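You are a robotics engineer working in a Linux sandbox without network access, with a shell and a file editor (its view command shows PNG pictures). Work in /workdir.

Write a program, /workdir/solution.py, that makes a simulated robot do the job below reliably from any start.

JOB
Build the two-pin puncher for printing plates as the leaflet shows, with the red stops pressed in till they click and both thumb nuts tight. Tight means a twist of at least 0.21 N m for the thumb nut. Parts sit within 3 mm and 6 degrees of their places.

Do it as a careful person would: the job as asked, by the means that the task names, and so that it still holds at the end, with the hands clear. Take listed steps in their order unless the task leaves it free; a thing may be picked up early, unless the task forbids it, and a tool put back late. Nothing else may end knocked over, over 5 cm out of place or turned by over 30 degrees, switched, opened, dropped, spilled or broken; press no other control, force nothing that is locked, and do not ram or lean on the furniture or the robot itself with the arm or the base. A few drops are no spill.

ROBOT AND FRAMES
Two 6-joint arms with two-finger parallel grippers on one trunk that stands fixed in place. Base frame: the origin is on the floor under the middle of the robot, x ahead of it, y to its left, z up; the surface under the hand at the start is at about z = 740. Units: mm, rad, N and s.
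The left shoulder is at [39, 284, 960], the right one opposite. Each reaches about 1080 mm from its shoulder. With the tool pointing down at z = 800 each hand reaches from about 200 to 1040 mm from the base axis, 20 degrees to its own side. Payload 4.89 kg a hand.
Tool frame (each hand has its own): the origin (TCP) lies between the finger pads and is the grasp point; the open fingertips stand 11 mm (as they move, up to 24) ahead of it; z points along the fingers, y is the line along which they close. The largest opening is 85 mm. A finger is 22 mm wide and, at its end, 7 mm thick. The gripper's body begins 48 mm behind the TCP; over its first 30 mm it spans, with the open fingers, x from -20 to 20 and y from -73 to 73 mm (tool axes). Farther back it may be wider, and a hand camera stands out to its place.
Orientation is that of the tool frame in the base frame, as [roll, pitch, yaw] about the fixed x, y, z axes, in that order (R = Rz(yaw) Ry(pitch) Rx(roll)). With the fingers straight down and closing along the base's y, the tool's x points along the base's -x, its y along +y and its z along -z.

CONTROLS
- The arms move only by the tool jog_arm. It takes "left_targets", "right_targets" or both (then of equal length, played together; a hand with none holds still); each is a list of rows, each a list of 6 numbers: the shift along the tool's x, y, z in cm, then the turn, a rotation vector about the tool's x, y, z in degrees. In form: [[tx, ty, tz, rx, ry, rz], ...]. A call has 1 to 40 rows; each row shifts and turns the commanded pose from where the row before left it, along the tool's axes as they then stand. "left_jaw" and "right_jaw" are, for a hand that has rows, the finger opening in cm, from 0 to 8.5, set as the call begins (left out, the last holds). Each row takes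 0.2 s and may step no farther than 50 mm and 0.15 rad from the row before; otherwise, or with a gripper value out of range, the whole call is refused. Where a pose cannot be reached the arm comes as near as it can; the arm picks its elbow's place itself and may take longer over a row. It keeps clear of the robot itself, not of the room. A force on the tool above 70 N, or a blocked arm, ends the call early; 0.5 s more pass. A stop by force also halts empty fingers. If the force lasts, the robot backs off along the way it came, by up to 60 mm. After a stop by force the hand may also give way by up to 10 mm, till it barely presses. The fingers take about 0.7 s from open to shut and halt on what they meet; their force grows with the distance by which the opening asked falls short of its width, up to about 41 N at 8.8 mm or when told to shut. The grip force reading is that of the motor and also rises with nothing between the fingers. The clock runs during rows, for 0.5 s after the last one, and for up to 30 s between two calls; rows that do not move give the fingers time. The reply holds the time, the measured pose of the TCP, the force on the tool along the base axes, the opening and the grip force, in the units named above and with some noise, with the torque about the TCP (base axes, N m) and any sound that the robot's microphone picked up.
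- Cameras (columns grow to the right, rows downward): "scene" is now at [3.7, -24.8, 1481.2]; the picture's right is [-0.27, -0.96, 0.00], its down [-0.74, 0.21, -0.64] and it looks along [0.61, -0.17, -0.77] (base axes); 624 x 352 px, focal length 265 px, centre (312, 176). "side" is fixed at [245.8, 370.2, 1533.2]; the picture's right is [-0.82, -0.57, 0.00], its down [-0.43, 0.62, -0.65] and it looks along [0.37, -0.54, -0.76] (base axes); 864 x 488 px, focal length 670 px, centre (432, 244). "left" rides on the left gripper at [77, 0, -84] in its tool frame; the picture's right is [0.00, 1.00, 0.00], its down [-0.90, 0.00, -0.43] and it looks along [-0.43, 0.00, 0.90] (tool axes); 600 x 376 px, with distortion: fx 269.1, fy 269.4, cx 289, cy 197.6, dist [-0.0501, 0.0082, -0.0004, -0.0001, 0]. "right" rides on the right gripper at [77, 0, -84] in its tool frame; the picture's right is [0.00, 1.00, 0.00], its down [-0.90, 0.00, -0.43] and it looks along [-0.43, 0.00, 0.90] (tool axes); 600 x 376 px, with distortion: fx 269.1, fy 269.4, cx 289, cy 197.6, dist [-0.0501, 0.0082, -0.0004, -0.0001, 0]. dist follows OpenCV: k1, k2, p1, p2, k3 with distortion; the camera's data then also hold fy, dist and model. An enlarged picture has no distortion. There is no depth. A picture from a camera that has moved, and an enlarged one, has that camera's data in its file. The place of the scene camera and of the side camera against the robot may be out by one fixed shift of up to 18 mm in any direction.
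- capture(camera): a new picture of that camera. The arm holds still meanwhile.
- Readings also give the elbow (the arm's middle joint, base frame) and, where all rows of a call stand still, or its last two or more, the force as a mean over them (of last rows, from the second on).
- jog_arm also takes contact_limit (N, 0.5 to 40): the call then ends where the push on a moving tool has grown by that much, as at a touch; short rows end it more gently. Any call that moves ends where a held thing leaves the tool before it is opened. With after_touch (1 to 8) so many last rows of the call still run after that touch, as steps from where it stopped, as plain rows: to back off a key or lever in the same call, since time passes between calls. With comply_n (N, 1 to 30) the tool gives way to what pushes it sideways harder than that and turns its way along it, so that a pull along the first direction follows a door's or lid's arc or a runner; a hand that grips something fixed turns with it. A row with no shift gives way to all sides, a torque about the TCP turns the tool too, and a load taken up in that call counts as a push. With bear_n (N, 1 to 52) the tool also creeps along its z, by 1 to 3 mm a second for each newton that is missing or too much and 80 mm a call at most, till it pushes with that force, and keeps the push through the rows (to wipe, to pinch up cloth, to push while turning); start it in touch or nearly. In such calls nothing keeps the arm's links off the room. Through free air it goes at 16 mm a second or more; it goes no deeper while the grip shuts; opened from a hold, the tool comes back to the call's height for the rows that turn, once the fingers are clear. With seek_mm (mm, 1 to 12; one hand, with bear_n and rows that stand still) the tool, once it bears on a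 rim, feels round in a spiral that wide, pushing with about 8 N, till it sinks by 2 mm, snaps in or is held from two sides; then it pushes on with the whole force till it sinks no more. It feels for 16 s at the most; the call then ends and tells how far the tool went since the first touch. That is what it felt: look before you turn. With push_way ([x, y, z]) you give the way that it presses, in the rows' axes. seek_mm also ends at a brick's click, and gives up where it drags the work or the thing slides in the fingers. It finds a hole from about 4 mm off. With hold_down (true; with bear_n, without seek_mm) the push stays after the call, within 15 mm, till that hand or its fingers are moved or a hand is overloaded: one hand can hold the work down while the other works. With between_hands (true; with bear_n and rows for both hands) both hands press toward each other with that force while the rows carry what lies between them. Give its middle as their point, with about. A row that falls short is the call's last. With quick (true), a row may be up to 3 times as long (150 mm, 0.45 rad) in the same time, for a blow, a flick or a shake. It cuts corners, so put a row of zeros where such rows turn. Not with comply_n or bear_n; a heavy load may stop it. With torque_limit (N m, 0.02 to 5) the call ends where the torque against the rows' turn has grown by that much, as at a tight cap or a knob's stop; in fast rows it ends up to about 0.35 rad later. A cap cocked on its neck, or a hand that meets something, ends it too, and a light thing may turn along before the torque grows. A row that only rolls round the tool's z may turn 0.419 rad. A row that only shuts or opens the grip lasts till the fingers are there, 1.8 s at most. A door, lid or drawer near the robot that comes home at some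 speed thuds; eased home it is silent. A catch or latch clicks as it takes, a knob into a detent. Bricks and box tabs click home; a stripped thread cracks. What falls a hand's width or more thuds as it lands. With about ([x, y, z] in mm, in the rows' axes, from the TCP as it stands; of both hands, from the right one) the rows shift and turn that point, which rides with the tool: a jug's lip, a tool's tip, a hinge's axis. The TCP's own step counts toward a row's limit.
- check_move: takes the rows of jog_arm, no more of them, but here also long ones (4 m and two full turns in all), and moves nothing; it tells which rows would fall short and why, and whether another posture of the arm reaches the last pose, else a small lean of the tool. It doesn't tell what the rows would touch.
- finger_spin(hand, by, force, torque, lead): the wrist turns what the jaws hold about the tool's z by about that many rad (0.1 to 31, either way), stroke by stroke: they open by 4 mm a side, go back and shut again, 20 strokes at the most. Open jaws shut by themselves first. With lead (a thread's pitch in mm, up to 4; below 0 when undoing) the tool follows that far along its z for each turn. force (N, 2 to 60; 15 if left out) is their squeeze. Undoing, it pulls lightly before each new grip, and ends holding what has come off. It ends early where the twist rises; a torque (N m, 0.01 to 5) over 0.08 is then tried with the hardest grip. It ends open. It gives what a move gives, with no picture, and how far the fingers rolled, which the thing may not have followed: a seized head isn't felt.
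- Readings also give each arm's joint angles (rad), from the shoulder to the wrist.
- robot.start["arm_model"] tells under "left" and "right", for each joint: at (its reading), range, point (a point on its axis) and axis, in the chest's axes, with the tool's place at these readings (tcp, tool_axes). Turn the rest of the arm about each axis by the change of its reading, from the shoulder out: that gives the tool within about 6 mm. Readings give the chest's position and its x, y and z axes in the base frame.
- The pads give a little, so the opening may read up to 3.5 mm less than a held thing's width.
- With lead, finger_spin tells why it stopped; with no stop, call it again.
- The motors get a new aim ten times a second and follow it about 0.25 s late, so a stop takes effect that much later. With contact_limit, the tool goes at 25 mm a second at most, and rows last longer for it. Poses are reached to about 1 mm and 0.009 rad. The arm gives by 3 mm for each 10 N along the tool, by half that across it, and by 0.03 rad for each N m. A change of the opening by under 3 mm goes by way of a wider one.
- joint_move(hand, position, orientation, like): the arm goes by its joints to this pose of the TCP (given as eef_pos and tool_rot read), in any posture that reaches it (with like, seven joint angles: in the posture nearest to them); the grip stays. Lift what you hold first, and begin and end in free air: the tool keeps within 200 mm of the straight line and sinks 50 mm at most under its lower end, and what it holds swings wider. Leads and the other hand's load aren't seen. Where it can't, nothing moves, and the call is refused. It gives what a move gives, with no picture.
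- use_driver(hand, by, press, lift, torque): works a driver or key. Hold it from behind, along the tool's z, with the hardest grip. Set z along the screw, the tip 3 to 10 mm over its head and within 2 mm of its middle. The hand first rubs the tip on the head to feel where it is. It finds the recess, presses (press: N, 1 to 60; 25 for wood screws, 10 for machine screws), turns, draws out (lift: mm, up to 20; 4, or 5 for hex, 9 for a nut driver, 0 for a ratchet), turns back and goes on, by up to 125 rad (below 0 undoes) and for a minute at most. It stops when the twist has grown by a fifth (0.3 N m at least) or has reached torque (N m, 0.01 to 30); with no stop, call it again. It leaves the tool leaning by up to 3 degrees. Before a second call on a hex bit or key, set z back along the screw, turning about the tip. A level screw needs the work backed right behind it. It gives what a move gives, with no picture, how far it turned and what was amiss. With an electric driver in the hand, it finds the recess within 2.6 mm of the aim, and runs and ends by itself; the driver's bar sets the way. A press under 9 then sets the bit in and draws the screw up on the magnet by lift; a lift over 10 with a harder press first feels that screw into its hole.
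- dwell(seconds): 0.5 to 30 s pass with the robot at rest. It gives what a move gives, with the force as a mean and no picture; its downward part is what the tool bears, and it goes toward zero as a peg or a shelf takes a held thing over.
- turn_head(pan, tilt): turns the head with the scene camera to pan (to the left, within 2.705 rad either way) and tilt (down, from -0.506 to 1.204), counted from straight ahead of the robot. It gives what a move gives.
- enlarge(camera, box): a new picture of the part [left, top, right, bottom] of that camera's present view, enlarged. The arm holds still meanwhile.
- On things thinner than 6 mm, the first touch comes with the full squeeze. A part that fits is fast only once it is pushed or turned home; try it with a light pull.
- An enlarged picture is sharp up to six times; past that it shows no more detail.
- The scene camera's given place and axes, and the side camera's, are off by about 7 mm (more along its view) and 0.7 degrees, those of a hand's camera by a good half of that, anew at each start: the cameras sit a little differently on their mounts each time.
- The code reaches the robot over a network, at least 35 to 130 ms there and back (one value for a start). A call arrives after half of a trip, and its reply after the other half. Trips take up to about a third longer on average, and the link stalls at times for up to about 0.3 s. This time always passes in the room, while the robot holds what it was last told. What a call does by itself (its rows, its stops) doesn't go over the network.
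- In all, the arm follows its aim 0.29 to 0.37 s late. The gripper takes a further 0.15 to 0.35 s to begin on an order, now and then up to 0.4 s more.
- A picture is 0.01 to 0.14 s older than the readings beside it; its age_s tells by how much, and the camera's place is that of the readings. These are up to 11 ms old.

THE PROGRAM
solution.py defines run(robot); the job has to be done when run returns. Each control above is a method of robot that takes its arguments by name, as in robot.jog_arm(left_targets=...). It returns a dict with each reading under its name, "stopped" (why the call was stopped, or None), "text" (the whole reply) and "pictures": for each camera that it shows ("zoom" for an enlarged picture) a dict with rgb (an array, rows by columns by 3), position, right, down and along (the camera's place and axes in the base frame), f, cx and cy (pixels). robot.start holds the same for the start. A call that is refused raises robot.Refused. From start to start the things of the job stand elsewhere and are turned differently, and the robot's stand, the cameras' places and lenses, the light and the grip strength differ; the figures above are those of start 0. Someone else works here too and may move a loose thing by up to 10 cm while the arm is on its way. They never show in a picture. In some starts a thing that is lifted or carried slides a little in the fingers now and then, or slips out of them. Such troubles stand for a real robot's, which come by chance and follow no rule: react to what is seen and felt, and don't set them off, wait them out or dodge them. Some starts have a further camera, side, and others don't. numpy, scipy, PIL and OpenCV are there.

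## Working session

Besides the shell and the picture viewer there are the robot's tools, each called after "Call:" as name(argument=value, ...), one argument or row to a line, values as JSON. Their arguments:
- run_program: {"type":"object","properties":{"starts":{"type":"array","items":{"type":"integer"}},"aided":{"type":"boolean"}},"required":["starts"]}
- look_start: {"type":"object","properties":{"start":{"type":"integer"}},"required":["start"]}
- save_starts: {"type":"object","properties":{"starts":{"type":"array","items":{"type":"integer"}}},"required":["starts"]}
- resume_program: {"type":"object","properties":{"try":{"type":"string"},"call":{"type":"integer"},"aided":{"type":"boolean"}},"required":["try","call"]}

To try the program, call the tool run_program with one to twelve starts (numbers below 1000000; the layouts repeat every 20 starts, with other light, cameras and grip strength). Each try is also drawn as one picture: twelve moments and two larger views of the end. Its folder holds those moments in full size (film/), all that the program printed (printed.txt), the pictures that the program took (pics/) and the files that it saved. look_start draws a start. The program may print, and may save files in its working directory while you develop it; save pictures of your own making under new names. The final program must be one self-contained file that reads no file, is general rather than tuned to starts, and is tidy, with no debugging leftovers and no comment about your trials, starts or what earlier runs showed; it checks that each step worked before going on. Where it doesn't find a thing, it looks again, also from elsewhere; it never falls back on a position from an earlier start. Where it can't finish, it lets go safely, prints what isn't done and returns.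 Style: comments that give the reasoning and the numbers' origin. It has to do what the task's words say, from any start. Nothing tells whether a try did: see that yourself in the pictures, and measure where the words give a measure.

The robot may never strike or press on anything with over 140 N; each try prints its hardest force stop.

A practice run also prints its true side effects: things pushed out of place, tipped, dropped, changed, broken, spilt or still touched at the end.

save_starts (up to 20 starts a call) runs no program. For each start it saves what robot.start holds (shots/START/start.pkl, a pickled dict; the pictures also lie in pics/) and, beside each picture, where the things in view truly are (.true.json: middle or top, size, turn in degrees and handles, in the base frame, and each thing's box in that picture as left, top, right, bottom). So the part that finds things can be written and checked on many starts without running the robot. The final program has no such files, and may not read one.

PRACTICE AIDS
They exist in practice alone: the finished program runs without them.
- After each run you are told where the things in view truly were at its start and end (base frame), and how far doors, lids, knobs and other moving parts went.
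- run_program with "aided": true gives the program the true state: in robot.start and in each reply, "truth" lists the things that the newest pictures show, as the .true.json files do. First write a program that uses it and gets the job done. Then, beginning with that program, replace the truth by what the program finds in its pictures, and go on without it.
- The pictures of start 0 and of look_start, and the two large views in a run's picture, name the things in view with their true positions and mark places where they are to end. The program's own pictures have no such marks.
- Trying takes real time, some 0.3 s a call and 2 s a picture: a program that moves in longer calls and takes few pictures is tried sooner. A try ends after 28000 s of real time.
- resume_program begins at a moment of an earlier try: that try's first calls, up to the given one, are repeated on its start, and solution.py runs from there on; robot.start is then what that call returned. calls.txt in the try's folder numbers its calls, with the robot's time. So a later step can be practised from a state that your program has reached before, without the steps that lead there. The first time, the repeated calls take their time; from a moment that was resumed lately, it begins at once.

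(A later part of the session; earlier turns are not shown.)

Call:
run_program(
  starts=[1020,1021,1024,1027,1034,1037],
)

```text
start 1020: the program ran to its end; ended at 1514 s after 731 calls; force stops 0; side effects: none; picture: runs/034_start1020/film.png
truly, at the start (base frame, mm): punch base middle [532.0, -128.0, 770.0], turned 15.0 degrees; guide plate middle [767.0, -148.0, 746.0], turned -98.0 degrees; punch die middle [731.0, 43.0, 750.0], turned -180.0 degrees; spacer middle [659.0, 28.0, 747.0], turned -75.0 degrees; die spring middle [726.0, -311.0, 752.0], turned -140.0 degrees; punch pin middle [615.0, 44.0, 766.0], turned -152.0 degrees; punch die middle [628.0, 161.0, 750.0], turned -68.0 degrees; spacer middle [716.0, -2.0, 747.0], turned -149.0 degrees; die spring middle [619.0, -289.0, 752.0], turned -77.0 degrees; punch pin middle [660.0, -20.0, 766.0], turned 144.0 degrees; press bar middle [667.0, -424.0, 760.0], turned -154.0 degrees; back stop middle [794.0, 159.0, 780.0], turned 89.0 degrees; thumb nut middle [641.0, -245.0, 747.0], turned -177.0 degrees; back stop middle [794.0, 119.0, 780.0], turned 89.0 degrees; thumb nut middle [856.0, -395.0, 747.0], turned 153.0 degrees; red roller middle [680.0, 310.0, 767.0], turned 0.0 degrees
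truly, at the end (base frame, mm): punch base middle [532.0, -128.0, 770.0], turned 15.0 degrees; guide plate middle [532.0, -126.0, 781.0], turned 15.0 degrees; punch die middle [583.0, -127.0, 760.0], turned -177.0 degrees; spacer middle [620.0, -87.0, 767.0], turned -61.0 degrees; die spring middle [487.0, -153.0, 796.0], turned -128.0 degrees; punch pin middle [583.0, -127.0, 803.0], turned -173.0 degrees; punch die middle [487.0, -152.0, 760.0], turned -98.0 degrees; spacer middle [436.0, -135.0, 767.0], turned -164.0 degrees; die spring middle [583.0, -127.0, 796.0], turned -61.0 degrees; punch pin middle [486.0, -152.0, 803.0], turned 129.0 degrees; press bar middle [534.0, -140.0, 840.0], turned 15.0 degrees; back stop middle [507.0, -120.0, 763.0], turned 73.0 degrees; thumb nut middle [620.0, -87.0, 795.0], turned 159.0 degrees; back stop middle [550.0, -109.0, 763.0], turned 73.0 degrees; thumb nut middle [436.0, -135.0, 795.0], turned 146.0 degrees; brown box left lid wing middle [362.0, -695.0, 741.0], turned to 0.0 degrees (shut 90.0, open 0.0)
truly, parts that move: brown box left lid wing turns from 90 (shut) to 0 (open) degrees: 0 at the start, 0 to 0 on the way, 0 at the end; brown box lid flap turns from 90 (shut) to 0 (open) degrees: 0 at the start, 0 to 0 on the way, 0 at the end
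Looking again: the die slipped out of the left hand
Looking again: the thumb nut slipped out of the right hand
Looking again: the pin slid in the right hand
The puncher is built.

start 1021: the program ran to its end; ended at 1129 s after 494 calls; force stops 0; side effects: none; picture: runs/034_start1021/film.png
truly, at the start (base frame, mm): punch base middle [520.0, -67.0, 770.0], turned 24.0 degrees; guide plate middle [782.0, -83.0, 746.0], turned -79.0 degrees; punch die middle [597.0, 78.0, 750.0], turned -21.0 degrees; spacer middle [687.0, -164.0, 747.0], turned 38.0 degrees; die spring middle [641.0, -293.0, 752.0], turned -179.0 degrees; punch pin middle [688.0, 17.0, 766.0], turned -65.0 degrees; punch die middle [473.0, 217.0, 750.0], turned -68.0 degrees; spacer middle [502.0, 83.0, 747.0], turned -126.0 degrees; die spring middle [799.0, -419.0, 752.0], turned -59.0 degrees; punch pin middle [771.0, 112.0, 766.0], turned -94.0 degrees; press bar middle [750.0, -400.0, 760.0], turned -90.0 degrees; back stop middle [678.0, 281.0, 780.0], turned 122.0 degrees; thumb nut middle [517.0, -260.0, 747.0], turned -139.0 degrees; back stop middle [700.0, 247.0, 780.0], turned 122.0 degrees; thumb nut middle [467.0, -384.0, 747.0], turned -53.0 degrees; pin block middle [710.0, 230.0, 759.0], turned -58.0 degrees
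truly, at the end (base frame, mm): punch base middle [520.0, -67.0, 770.0], turned 24.0 degrees; guide plate middle [519.0, -65.0, 781.0], turned 24.0 degrees; punch die middle [479.0, -98.0, 760.0], turned -36.0 degrees; spacer middle [600.0, -13.0, 767.0], turned 47.0 degrees; die spring middle [571.0, -58.0, 796.0], turned -155.0 degrees; punch pin middle [571.0, -57.0, 803.0], turned -71.0 degrees; punch die middle [570.0, -57.0, 760.0], turned -60.0 degrees; spacer middle [426.0, -90.0, 767.0], turned -133.0 degrees; die spring middle [479.0, -97.0, 796.0], turned -15.0 degrees; punch pin middle [479.0, -97.0, 803.0], turned -113.0 degrees; press bar middle [525.0, -77.0, 840.0], turned -156.0 degrees; back stop middle [494.0, -63.0, 763.0], turned 101.0 degrees; thumb nut middle [426.0, -90.0, 795.0], turned -155.0 degrees; back stop middle [534.0, -45.0, 763.0], turned 101.0 degrees; thumb nut middle [600.0, -13.0, 795.0], turned -38.0 degrees; brown box left lid wing middle [362.0, -645.0, 741.0], turned to 0.0 degrees (shut 90.0, open 0.0)
truly, parts that move: brown box lid turns from 90 (shut) to 0 (open) degrees: 0 at the start, 0 to 0 on the way, 0 at the end; brown box lid flap turns from 90 (shut) to 0 (open) degrees: 0 at the start, 0 to 0 on the way, 0 at the end; brown box right lid wing turns from 90 (shut) to 0 (open) degrees: 0 at the start, 0 to 0 on the way, 0 at the end; brown box left lid wing turns from 90 (shut) to 0 (open) degrees: 0 at the start, 0 to 0 on the way, 0 at the end
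The puncher is built.

start 1024: the program ran to its end; ended at 1144 s after 485 calls; force stops 0; side effects: none; picture: runs/034_start1024/film.png
truly, at the start (base frame, mm): punch base middle [445.0, -433.0, 770.0], turned 168.0 degrees; guide plate middle [513.0, -92.0, 746.0], turned -61.0 degrees; punch die middle [547.0, 155.0, 750.0], turned -16.0 degrees; spacer middle [640.0, -188.0, 747.0], turned -61.0 degrees; die spring middle [695.0, -309.0, 752.0], turned 166.0 degrees; punch pin middle [640.0, 55.0, 766.0], turned -61.0 degrees; punch die middle [811.0, 143.0, 750.0], turned -94.0 degrees; spacer middle [389.0, 168.0, 747.0], turned -43.0 degrees; die spring middle [633.0, -103.0, 752.0], turned -17.0 degrees; punch pin middle [745.0, -101.0, 766.0], turned 37.0 degrees; press bar middle [701.0, -467.0, 760.0], turned -7.0 degrees; back stop middle [707.0, 100.0, 780.0], turned 87.0 degrees; thumb nut middle [435.0, -291.0, 747.0], turned -7.0 degrees; back stop middle [705.0, 60.0, 780.0], turned 87.0 degrees; thumb nut middle [639.0, -372.0, 747.0], turned 89.0 degrees; pin block middle [704.0, 40.0, 759.0], turned -93.0 degrees
truly, at the end (base frame, mm): punch base middle [445.0, -433.0, 770.0], turned 168.0 degrees; guide plate middle [445.0, -434.0, 781.0], turned 168.0 degrees; punch die middle [399.0, -410.0, 760.0], turned -90.0 degrees; spacer middle [534.0, -469.0, 767.0], turned -102.0 degrees; die spring middle [397.0, -410.0, 796.0], turned 153.0 degrees; punch pin middle [496.0, -431.0, 803.0], turned -103.0 degrees; punch die middle [496.0, -431.0, 760.0], turned -136.0 degrees; spacer middle [349.0, -429.0, 767.0], turned -115.0 degrees; die spring middle [496.0, -431.0, 796.0], turned -48.0 degrees;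 punch pin middle [398.0, -410.0, 803.0], turned 4.0 degrees; press bar middle [448.0, -421.0, 840.0], turned -12.0 degrees; back stop middle [420.0, -442.0, 763.0], turned 31.0 degrees; thumb nut middle [348.0, -429.0, 795.0], turned -70.0 degrees; back stop middle [464.0, -451.0, 763.0], turned 46.0 degrees; thumb nut middle [534.0, -469.0, 795.0], turned 57.0 degrees; knurled knob middle [553.0, 665.0, 849.0], turned -90.0 degrees
truly, parts that move: brown box lid flap turns from 90 (shut) to 0 (open) degrees: 0 at the start, 0 to 0 on the way, 0 at the end
The puncher is built.

start 1027: the program ran to its end; ended at 1285 s after 574 calls; force stops 0; side effects: none; picture: runs/034_start1027/film.png
truly, at the start (base frame, mm): punch base middle [610.0, -13.0, 770.0], turned 103.0 degrees; guide plate middle [823.0, -57.0, 746.0], turned -91.0 degrees; punch die middle [666.0, 244.0, 750.0], turned 112.0 degrees; spacer middle [764.0, -21.0, 747.0], turned -169.0 degrees; die spring middle [464.0, -207.0, 752.0], turned -119.0 degrees; punch pin middle [833.0, 90.0, 766.0], turned 178.0 degrees; punch die middle [728.0, 50.0, 750.0], turned 54.0 degrees; spacer middle [670.0, -176.0, 747.0], turned -164.0 degrees; die spring middle [885.0, -61.0, 752.0], turned 80.0 degrees; punch pin middle [617.0, 273.0, 766.0], turned -64.0 degrees; press bar middle [806.0, -380.0, 760.0], turned -168.0 degrees; back stop middle [864.0, 284.0, 780.0], turned 67.0 degrees; thumb nut middle [555.0, -302.0, 747.0], turned 83.0 degrees; back stop middle [848.0, 247.0, 780.0], turned 67.0 degrees; thumb nut middle [704.0, -225.0, 747.0], turned -63.0 degrees; red roller middle [730.0, 360.0, 767.0], turned 0.0 degrees
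truly, at the end (base frame, mm): punch base middle [610.0, -13.0, 770.0], turned 103.0 degrees; guide plate middle [608.0, -13.0, 781.0], turned 103.0 degrees; punch die middle [633.0, -58.0, 760.0], turned 110.0 degrees; spacer middle [615.0, -109.0, 767.0], turned -172.0 degrees; die spring middle [633.0, -58.0, 796.0], turned -103.0 degrees; punch pin middle [610.0, 38.0, 803.0], turned 176.0 degrees; punch die middle [611.0, 39.0, 760.0], turned 53.0 degrees; spacer middle [572.0, 76.0, 767.0], turned -152.0 degrees; die spring middle [610.0, 38.0, 796.0], turned 95.0 degrees; punch pin middle [633.0, -58.0, 803.0], turned -92.0 degrees; press bar middle [621.0, -10.0, 840.0], turned -77.0 degrees; back stop middle [591.0, 5.0, 763.0], turned 35.0 degrees; thumb nut middle [615.0, -109.0, 795.0], turned 68.0 degrees; back stop middle [601.0, -37.0, 763.0], turned 50.0 degrees; thumb nut middle [572.0, 76.0, 795.0], turned -62.0 degrees; brown box left lid wing middle [412.0, -645.0, 741.0], turned to 0.0 degrees (shut 90.0, open 0.0)
truly, parts that move: brown box left lid wing turns from 90 (shut) to 0 (open) degrees: 0 at the start, 0 to 0 on the way, 0 at the end; brown box lid flap turns from 90 (shut) to 0 (open) degrees: 0 at the start, 0 to 0 on the way, 0 at the end; brown box right lid wing turns from 90 (shut) to 0 (open) degrees: 0 at the start, 0 to 0 on the way, 0 at the end
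Looking again: the die slipped out of the left hand
The puncher is built.

start 1034: the program ran to its end; ended at 1334 s after 581 calls; force stops 0; side effects: none; picture: runs/034_start1034/film.png
truly, at the start (base frame, mm): punch base middle [536.0, -346.0, 770.0], turned -37.0 degrees; guide plate middle [768.0, -234.0, 746.0], turned 57.0 degrees; punch die middle [746.0, 58.0, 750.0], turned 79.0 degrees; spacer middle [886.0, 84.0, 747.0], turned 107.0 degrees; die spring middle [740.0, -41.0, 752.0], turned 2.0 degrees; punch pin middle [701.0, 96.0, 766.0], turned -10.0 degrees; punch die middle [682.0, -89.0, 750.0], turned -121.0 degrees; spacer middle [706.0, 156.0, 747.0], turned 163.0 degrees; die spring middle [584.0, -109.0, 752.0], turned 60.0 degrees; punch pin middle [507.0, 77.0, 766.0], turned 170.0 degrees; press bar middle [875.0, -484.0, 760.0], turned 148.0 degrees; back stop middle [823.0, 131.0, 780.0], turned 81.0 degrees; thumb nut middle [576.0, 24.0, 747.0], turned -152.0 degrees; back stop middle [817.0, 92.0, 780.0], turned 81.0 degrees; thumb nut middle [719.0, -425.0, 747.0], turned 69.0 degrees; red roller middle [730.0, 260.0, 767.0], turned 0.0 degrees
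truly, at the end (base frame, mm): punch base middle [536.0, -346.0, 770.0], turned -37.0 degrees; guide plate middle [537.0, -345.0, 781.0], turned -37.0 degrees; punch die middle [568.0, -386.0, 760.0], turned 43.0 degrees; spacer middle [622.0, -389.0, 767.0], turned 101.0 degrees; die spring middle [569.0, -385.0, 796.0], turned -154.0 degrees; punch pin middle [569.0, -386.0, 803.0], turned -47.0 degrees; punch die middle [488.0, -325.0, 760.0], turned -156.0 degrees; spacer middle [471.0, -275.0, 767.0], turned 159.0 degrees; die spring middle [489.0, -326.0, 796.0], turned 23.0 degrees; punch pin middle [489.0, -325.0, 803.0], turned 133.0 degrees; press bar middle [529.0, -356.0, 840.0], turned 143.0 degrees; back stop middle [562.0, -348.0, 763.0], turned 44.0 degrees; thumb nut middle [622.0, -389.0, 795.0], turned 147.0 degrees; back stop middle [527.0, -321.0, 763.0], turned 59.0 degrees; thumb nut middle [470.0, -275.0, 795.0], turned 66.0 degrees; brown box left lid wing middle [412.0, -745.0, 741.0], turned to 0.0 degrees (shut 90.0, open 0.0)
truly, parts that move: brown box left lid wing turns from 90 (shut) to 0 (open) degrees: 0 at the start, 0 to 0 on the way, 0 at the end; brown box lid flap turns from 90 (shut) to 0 (open) degrees: 0 at the start, 0 to 0 on the way, 0 at the end
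Looking again: the spring slipped out of the right hand
The puncher is built.

start 1037: the program ran to its end; ended at 1366 s after 574 calls; force stops 0; side effects: none; picture: runs/034_start1037/film.png
truly, at the start (base frame, mm): punch base middle [668.0, -118.0, 770.0], turned -82.0 degrees; guide plate middle [902.0, -118.0, 746.0], turned -91.0 degrees; punch die middle [797.0, -7.0, 750.0], turned 162.0 degrees; spacer middle [816.0, -59.0, 747.0], turned -74.0 degrees; die spring middle [793.0, -169.0, 752.0], turned 137.0 degrees; punch pin middle [792.0, 78.0, 766.0], turned 55.0 degrees; punch die middle [690.0, 249.0, 750.0], turned -151.0 degrees; spacer middle [932.0, 204.0, 747.0], turned 105.0 degrees; die spring middle [661.0, -297.0, 752.0], turned 70.0 degrees; punch pin middle [756.0, 244.0, 766.0], turned -104.0 degrees; press bar middle [860.0, -450.0, 760.0], turned 127.0 degrees; back stop middle [876.0, 174.0, 780.0], turned 93.0 degrees; thumb nut middle [561.0, -249.0, 747.0], turned 4.0 degrees; back stop middle [878.0, 134.0, 780.0], turned 93.0 degrees; thumb nut middle [610.0, -355.0, 747.0], turned -93.0 degrees; knurled knob middle [703.0, 505.0, 849.0], turned -90.0 degrees
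truly, at the end (base frame, mm): punch base middle [668.0, -118.0, 770.0], turned -82.0 degrees; guide plate middle [669.0, -118.0, 781.0], turned -82.0 degrees; punch die middle [650.0, -70.0, 760.0], turned 127.0 degrees; spacer middle [671.0, -22.0, 767.0], turned -66.0 degrees; die spring middle [650.0, -70.0, 796.0], turned 145.0 degrees; punch pin middle [650.0, -70.0, 803.0], turned 33.0 degrees; punch die middle [663.0, -169.0, 760.0], turned -109.0 degrees; spacer middle [698.0, -210.0, 767.0], turned 69.0 degrees; die spring middle [663.0, -170.0, 796.0], turned 79.0 degrees; punch pin middle [663.0, -169.0, 803.0], turned -98.0 degrees; press bar middle [656.0, -119.0, 840.0], turned 98.0 degrees; back stop middle [679.0, -94.0, 763.0], turned 56.0 degrees; thumb nut middle [698.0, -210.0, 795.0], turned -23.0 degrees; back stop middle [685.0, -138.0, 763.0], turned 71.0 degrees; thumb nut middle [672.0, -22.0, 795.0], turned -94.0 degrees; brown box left lid wing middle [462.0, -695.0, 741.0], turned to 0.0 degrees (shut 90.0, open 0.0)
truly, parts that move: brown box left lid wing turns from 90 (shut) to 0 (open) degrees: 0 at the start, 0 to 0 on the way, 0 at the end; brown box lid flap turns from 90 (shut) to 0 (open) degrees: 0 at the start, 0 to 0 on the way, 0 at the end; brown box right lid wing turns from 90 (shut) to 0 (open) degrees: 0 at the start, 0 to 0 on the way, 0 at the end
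Looking again: the thumb nut is not where it was seen
The puncher is built.
```

```bash
cd /workdir; rm -rf src_018 src_020; cp -r src src_034; for d in runs/034*; do echo "$d g$(grep -m3 -o 'jaw=0 .* g[0-9]*' $d/trace.txt | tail -1 | sed 's/.* g//') $(grep '^SPIN' $d/trace.txt | sed -E 's/.*\] ([-0-9]+)\.[0-9]* (N|t).*/\1\2/' | tr '\n' ' ') snaps $(grep -c snap $d/trace.txt) seeks $(grep -c 'mm=' $d/trace.txt)"; for k in LOOK GRIP INHAND BASE PLACED; do echo -n "$k: "; grep "^$k" $d/trace.txt | awk '{print $NF}' | sort -n | head -2 | tr '\n' ' '; done; echo; grep '^=====' $d/trace.txt | awk '{for(i=1;i<=NF;i++) if($i=="cost" && $(i+1)>100) print}' | cut -c1-100; done; grep -B3 -A22 'MISHAP the pin slid' runs/034_start1020/trace.txt | grep -v ' pic$' | cut -c1-150; df -h /workdir | tail -1
```

```text
runs/034_start1020 g24 19N 18t 19N 18t  snaps 2 seeks 3
LOOK: 0.76 0.77 GRIP: 0.59 0.69 INHAND: 0.36 0.74 BASE: 0.89 0.9 PLACED: 0.73 0.78 
runs/034_start1021 g27 19N 18t 19N 18t  snaps 2 seeks 5
LOOK: 0.74 0.78 GRIP: 0.66 0.69 INHAND: 0.86 0.87 BASE: 0.79 0.88 PLACED: 0.75 0.78 
runs/034_start1024 g24 19N 19t 19N 18t  snaps 2 seeks 6
LOOK: 0.79 0.8 GRIP: 0.63 0.74 INHAND: 0.84 0.87 BASE: 0.85 0.89 PLACED: 0.79 0.8 
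runs/034_start1027 g38 19N 18t 19N 18t  snaps 2 seeks 4
LOOK: 0.79 0.8 GRIP: 0.69 0.69 INHAND: 0.78 0.78 BASE: 0.79 0.79 PLACED: 0.79 0.82 
runs/034_start1034 g43 19N 18t 19N 18t  snaps 2 seeks 8
LOOK: 0.76 0.78 GRIP: 0.63 0.69 INHAND: 0.8 0.8 BASE: 0.85 0.86 PLACED: 0.62 0.71 
runs/034_start1037 g21 19N 18t 19N 19N 8t  snaps 2 seeks 3
LOOK: 0.02 0.79 GRIP: 0.69 0.7 INHAND: 0.84 0.89 BASE: 0.76 0.81 PLACED: 0.77 0.81 
===== guide plate right cost 958 lean 0 way 0 None w56 twists [1.36 1.45] [ 902.77 -117.5   740.  ] 
GRIP [-0.87  1.49  0.  ] [-0.97  0.78 55.49] 0.59
  #468 t1225 r jog 6r -> [613.9  44.2 808.2] e[-1.4 -0.   0.1] w8.1 g24 F[-1. -0. -0.] 
MISHAP the pin slid in the right hand
  route 10 [86, 86, 86, 114]
  #469 t1228 r jog 10r -> [613.2  46.2 854.3] e[-0.8  1.3  0.5] w8.1 g24 F[0. 0. 0.] 
INHAND [-2.79 -0.21  3.12] [2. 0.] 0.36
  #471 t1229 r jog 4r -> [613.   46.2 849.2] e[-1.   1.3  0.4] w8.1 g24 F[ 1.  0. -0.] 
  #472 t1231 r jog 6r -> [613.   46.  846.4] e[-1.   1.1 -0.4] w8.1 g24 F[ 0. -1. -0.] 
  #473 t1233 r jog 5r -> [613.1  46.1 845.3] e[-0.9  1.2  0.5] w8.1 g24 F[ 0. -1.  0.] 
  #474 t1242 r jog 40r limit=4 -> [613.8  44.6 808. ] e[-0.2 -0.3  1.5] w8.1 g24 F[-1. -0.  1.] stopped in row 40 (right hand): the force on the tool 
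  #475 t1244 r jog 6r jaw=2.6 -> [613.8  44.6 808. ] e[-0.2 -0.3 -0.5] w25.8 g0 F[-0.  0. -0.] 
  #476 t1246 r jog 8r -> [613.9  44.3 853.4] e[-0.1 -0.6 -0.1] w25.8 g0 F[-0. -1.  0.] 
TROUBLE the pin slid in the right hand
  route 51 
  #477 t1252 r jog 23r jaw=8.5 -> [ 341.1 -642.2 1074. ] e[ 1.1 -2.2 -1. ] w85.7 g0 F[0. 0. 0.] 
  route 9 
  #478 t1254 l jog 7r jaw=8.5 -> [ 349.7  496.1 1076.9] e[-0.3 -3.9  1.9] w85.2 g0 F[0. 1. 0.] 
  #480 t1256 l jog 8r jaw=8.5 -> [ 518.1  501.  1075.3] e[-1.9  1.   0.3] w85.2 g0 F[ 0. -0.  0.] 
  #482 t1259 l jog 8r jaw=8.5 -> [ 690.9  497.5 1078.4] e[ 0.9 -2.5  3.4] w85.2 g0 F[-0.  1. -0.] 
  #484 t1261 l jog 8r jaw=8.5 -> [ 862.9  497.2 1075.5] e[ 2.9 -2.8  0.5] w85.2 g0 F[-0.  0. -0.] 
/dev/vda        252G  5.0G   77G   7% /
```

```bash
cd /workdir && python3 release.py && wc solution.py && cat release.py && sed -n 1,260p solution.py
```

```text
1972 lines; longest 119 ; leftovers []
 1971 12586 95610 solution.py
# python3 release.py: solution.py without the debug lines
import glob,re,py_compile
s=''.join(open(f).read() for f in sorted(glob.glob('/workdir/src/*.py')) if 'debug' not in f)
s='\n'.join(l for l in s.split('\n') if not re.match(r'\s*(note\(|trace\(|trace_view\(|DBG\.)',l))
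s=re.sub(r'\n+(?=\n# ---)','\n\n',s)
s=re.sub(r'(?<=[^\n])\n\n(?=(def |class |@))','\n\n\n',s)
s=re.sub(r'\n{4,}','\n\n\n',s).rstrip()+'\n'
open('/workdir/solution.py','w').write(s); py_compile.compile('/workdir/solution.py',doraise=True)
print(len(s.split('\n')),'lines; longest',max(map(len,s.split('\n'))),'; leftovers',re.findall(r'\b(?:note|trace|DBG|TRUTHS|pickle)\b',s))
"""Build the two-pin puncher in the leaflet's order.

The holes leave under 0.5 mm of play, while the cameras are stated only to a few
mm and the arms scatter by 1 mm. So the program goes from coarse to fine:

1. Both hand cameras survey the table. The parts are found by colour and size,
   and whatever else is seen goes into a map of what to keep clear of.
2. Close views of the base tell how each camera truly sits on its hand.
3. Each part is located by its edges just before it is gripped and again in the
   fingers, carried low, and lowered into its seat by touch.
4. Each step is checked: a part by its depth and by a picture, a stop by its
   click, a nut by its twist and its height.
5. After any mishap the table is surveyed anew. A part that was moved or has
   fallen is found, righted if need be, and taken up again.
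"""
import itertools
from dataclasses import dataclass
from functools import cached_property, lru_cache, partial
from typing import NamedTuple

import cv2
import numpy as np
from scipy.ndimage import maximum_filter1d
from scipy.spatial.transform import Rotation


# ------------------------------------------------------------------ poses
# A pose is a 4x4 matrix; lengths are in mm, angles in rad.

EX, EY, EZ = np.eye(3)


def pose(position=(0, 0, 0), rotvec=(0, 0, 0)):
    T = np.eye(4)
    T[:3, :3] = Rotation.from_rotvec(np.array(rotvec, float)).as_matrix()
    T[:3, 3] = position
    return T


def upright(position, yaw=0.0):
    return pose(position, (0, 0, yaw))


HALF_TURN = upright((0, 0, 0), np.pi)


def inv(T):
    return np.linalg.inv(T)


def apply(T, points):
    return np.asarray(points, float) @ T[:3, :3].T + T[:3, 3]


def shifted(T, by):
    return pose(by) @ T


def twisted(T, twist):
    """T after a shift and a turn about its own origin, both in outer axes."""
    out = pose(rotvec=twist[3:]) @ T
    out[:3, 3] = T[:3, 3] + twist[:3]
    return out


def turn_between(A, B):
    """The rotation vector, in outer axes, that takes A's axes to B's."""
    return Rotation.from_matrix(B[:3, :3] @ A[:3, :3].T).as_rotvec()


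def yaw_of(T):
    return np.arctan2(T[1, 0], T[0, 0])


def wrap(angle):
    return (angle + np.pi) % (2 * np.pi) - np.pi


def norm(v):
    return np.sqrt(np.einsum('...i,...i', v, v))


def unit(v):
    return v / np.maximum(norm(v), 1e-9)[..., None]


def grid(*axes):
    return np.array(list(itertools.product(*axes)), float)


def tilt_of(T):
    return np.arccos(np.clip(T[2, 2], -1, 1))


def flat_distance(A, B):
    return norm(A[:2, 3] - B[:2, 3])


def hand_down(position, yaw=0.0, lean=0.0):
    """Tool pose with the fingers down and the camera looking along `yaw`.

    A positive lean swings the fingertips forward, the way the camera looks.
    """
    return upright(position, yaw) @ pose(rotvec=(0, np.pi - lean, 0))


# ----------------------------------------------------------------- shapes


def circle(x, y, z, r):
    a = np.linspace(0, 2 * np.pi, int(np.clip(6 * r, 20, 64)), endpoint=False)
    ring = np.c_[np.cos(a), np.sin(a), 0 * a]
    return r * ring + (x, y, z), np.cross(EZ, ring)


def line(a, b):
    a, b = np.array(a, float), np.array(b, float)
    n = int(np.clip(norm(b - a) / 1.2, 3, 60))
    t = (np.arange(n)[:, None] + 0.5) / n
    return a + t * (b - a), np.tile(unit(b - a), (n, 1))


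class Shape:
    """A part as boxes, posts and holes, with its origin at its foot.

    box: (half x, half y, bottom, top)
    post: (x, y, radius, bottom, top, chamfer)
    hole: (x, y, radius, height of its mouth, chamfer)
    The first post, or else the box, is what the fingers hold. `bores` are the
    holes as they look from below, if they differ.
    """

    def __init__(self, boxes=(), posts=(), holes=(), bores=None):
        self.boxes, self.posts, self.holes, self.bores = boxes, posts, holes, bores or holes
        self.height = max([b[3] for b in boxes] + [p[4] for p in posts])
        self.radius = max([np.hypot(*b[:2]) for b in boxes] + [p[2] for p in posts])
        self.waist = EZ * np.mean(posts[0][3:5] if posts else boxes[0][2:])
        # `face` is the height of the widest top face; `core` are points well inside the part.
        if boxes:
            hx, hy, bottom, self.face = boxes[0]
            self.core = grid(hx * np.linspace(-0.9, 0.9, 8), (-hy / 2, hy / 2), [(bottom + self.face) / 2])
        else:
            hx = hy = self.radius
            self.face = max(p[4] for p in posts if p[2] == self.radius)
            self.core = circle(*self.waist, 0.65 * self.radius)[0][::2]
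        self.corners = grid((-hx, hx), (-hy, hy), (0, self.height))
        self.skin = grid(*(np.linspace(a, b, int((b - a) / 20) + 2) for a, b in self.corners[[0, -1]].T))
        self.hulls = [grid((-a, a), (-b, b), ends) for a, b, *ends in boxes]
        self.hulls += [np.vstack([circle(x, y, z, r)[0] for z in ends]) for x, y, r, *ends, _ in posts]

    def lowest(self, T):
        return apply(T, np.vstack(self.hulls))[:, 2].min()

    def highest(self, T):
        return apply(T, np.vstack(self.hulls))[:, 2].max()

    def flipped(self, T):
        return T @ pose(self.height * EZ, np.pi * EX)

    def resting(self, T, spot):
        """The pose, turned like T, with the waist over `spot` and the lowest point level with it."""
        return shifted(T, spot - np.r_[apply(T, self.waist)[:2], self.lowest(T)])

    def outline(self, eye):
        """Points on the edges as seen from `eye`, and their directions.

        The third result says where to test whether each point is hidden: a
        hole's inner edge lies inside the solid, so its mouth stands for it.
        """
        edges, lift = [], []
        for hx, hy, z0, z1 in self.boxes:
            corners = [(hx, hy), (-hx, hy), (-hx, -hy), (hx, -hy)]
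            for a, b in zip(corners, corners[1:] + corners[:1]):
                edges += [line((*a, z), (*b, z)) for z in (z0, z1)]
        for x, y, r, z0, z1, c in self.posts:
            edges += [circle(x, y, z0 + c, r), circle(x, y, z1 - c, r)]
            if c:
                edges += [circle(x, y, z1, r - c)]
            away = np.hypot(eye[0] - x, eye[1] - y)
            if away > 2 * r:
                for side in (1, -1):
                    a = np.arctan2(eye[1] - y, eye[0] - x) + side * np.arccos(r / away)
                    at = (x + r * np.cos(a), y + r * np.sin(a))
                    edges.append(line((*at, z0 + c), (*at, z1 - c)))
        lift += [0] * len(edges)
        for x, y, r, z, c in self.holes if eye[2] > 0 else self.bores:
            mouth, inward = (z, -c) if eye[2] > 0 else (0, c)
            edges.append(circle(x, y, mouth, r + c))
            lift.append(0)
            if c:
                edges.append(circle(x, y, mouth + inward, r))
                lift.append(-inward)
        points, ways = (np.vstack(e) for e in zip(*edges))
        lift = np.repeat(lift, [len(e[0]) for e in edges])
        return points, ways, points + lift[:, None] * EZ

    def hides(self, points, eye, grown=-0.15):
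        """Whether the solid, grown by so much, stands between eye and points."""
        ray = eye - points
        ray[abs(ray) < 1e-9] = 1e-9

        def slab(axis, low, high):
            t = (np.array([[low - grown], [high + grown]]) - points[:, axis]) / ray[:, axis]
            return t.min(0), t.max(0)

        def tube(x, y, r):
            p, d = points[:, :2] - (x, y), ray[:, :2]
            a, b, c = (d * d).sum(1), (p * d).sum(1), (p * p).sum(1) - (r + grown) ** 2
            root = np.sqrt(np.maximum(b * b - a * c, 0))
            return (-b - root) / a, (-b + root) / a

        solids = [[slab(0, -hx, hx), slab(1, -hy, hy), slab(2, z0, z1)]
                  for hx, hy, z0, z1 in self.boxes]
        for x, y, r, z0, z1, c in self.posts:
            solids += [[tube(x, y, r), slab(2, z0 + c, z1 - c)],
                       [tube(x, y, r - c), slab(2, z0, z1)]]
        hidden = np.zeros(len(points), bool)
        for spans in solids:
            enter, leave = np.max([s[0] for s in spans], 0), np.min([s[1] for s in spans], 0)
            hidden |= np.maximum(enter, 0) < np.minimum(leave, 1)
        return hidden

    def distance(self, points):
        """How far points lie from the solid; below 0 inside it."""
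        x, y, z = np.transpose(points)
        gaps = [(abs(x) - hx, abs(y) - hy, np.maximum(z0 - z, z - z1)) for hx, hy, z0, z1 in self.boxes]
        gaps += [(np.hypot(x - px, y - py) - r, np.maximum(z0 - z, z - z1)) for px, py, r, z0, z1, _ in self.posts]
        return np.min([norm(np.maximum(g, 0).T) + np.minimum(np.max(g, 0), 0) for g in gaps], 0)


# -------------------------------------------------------------- the parts
# All sizes were measured in close pictures of the kit, the seats by touch.

TABLE = 740.0
AREA = np.array([(150, -800), (1100, 800)])  # corners of the table's part that the arms reach


def pair(x, y, *rest):
    return [(x, y, *rest), (-x, y, *rest)]


class Kind(NamedTuple):
    name: str
    shape: Shape
    colour: str            # of its widest face, as colour_masks names it
    least: float           # score in `sweep`, midway between the part's and its look-alikes'
    seats: list = []       # where its foot belongs, in the base's frame
    rise: float = 0.0      # how far over the seat it meets its hole or stud
    width: float = 0.0     # where it is gripped
    tips: float = 0.0      # height of the fingertips over its foot
    turns: tuple = tuple(np.radians(range(0, 360, 15)))  # those that leave it the same
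    yaws: tuple = (0,)     # of the hand on it
    proud: float = 0.0     # how far over the seat it rests till it is fastened
    ground: str = 'table'  # the colour round it at the start
    foot: float = TABLE    # the height that it stands on at the start


BASE = Kind('base', Shape(boxes=[(125, 50, 0, 20)], posts=pair(95, 17, 4, 18, 61, 1.1),
                          holes=pair(50, -12, 10.4, 20, 0.8) + pair(22, 14, 3.3, 20, 0.8)),
            'blue', 0.33)
```

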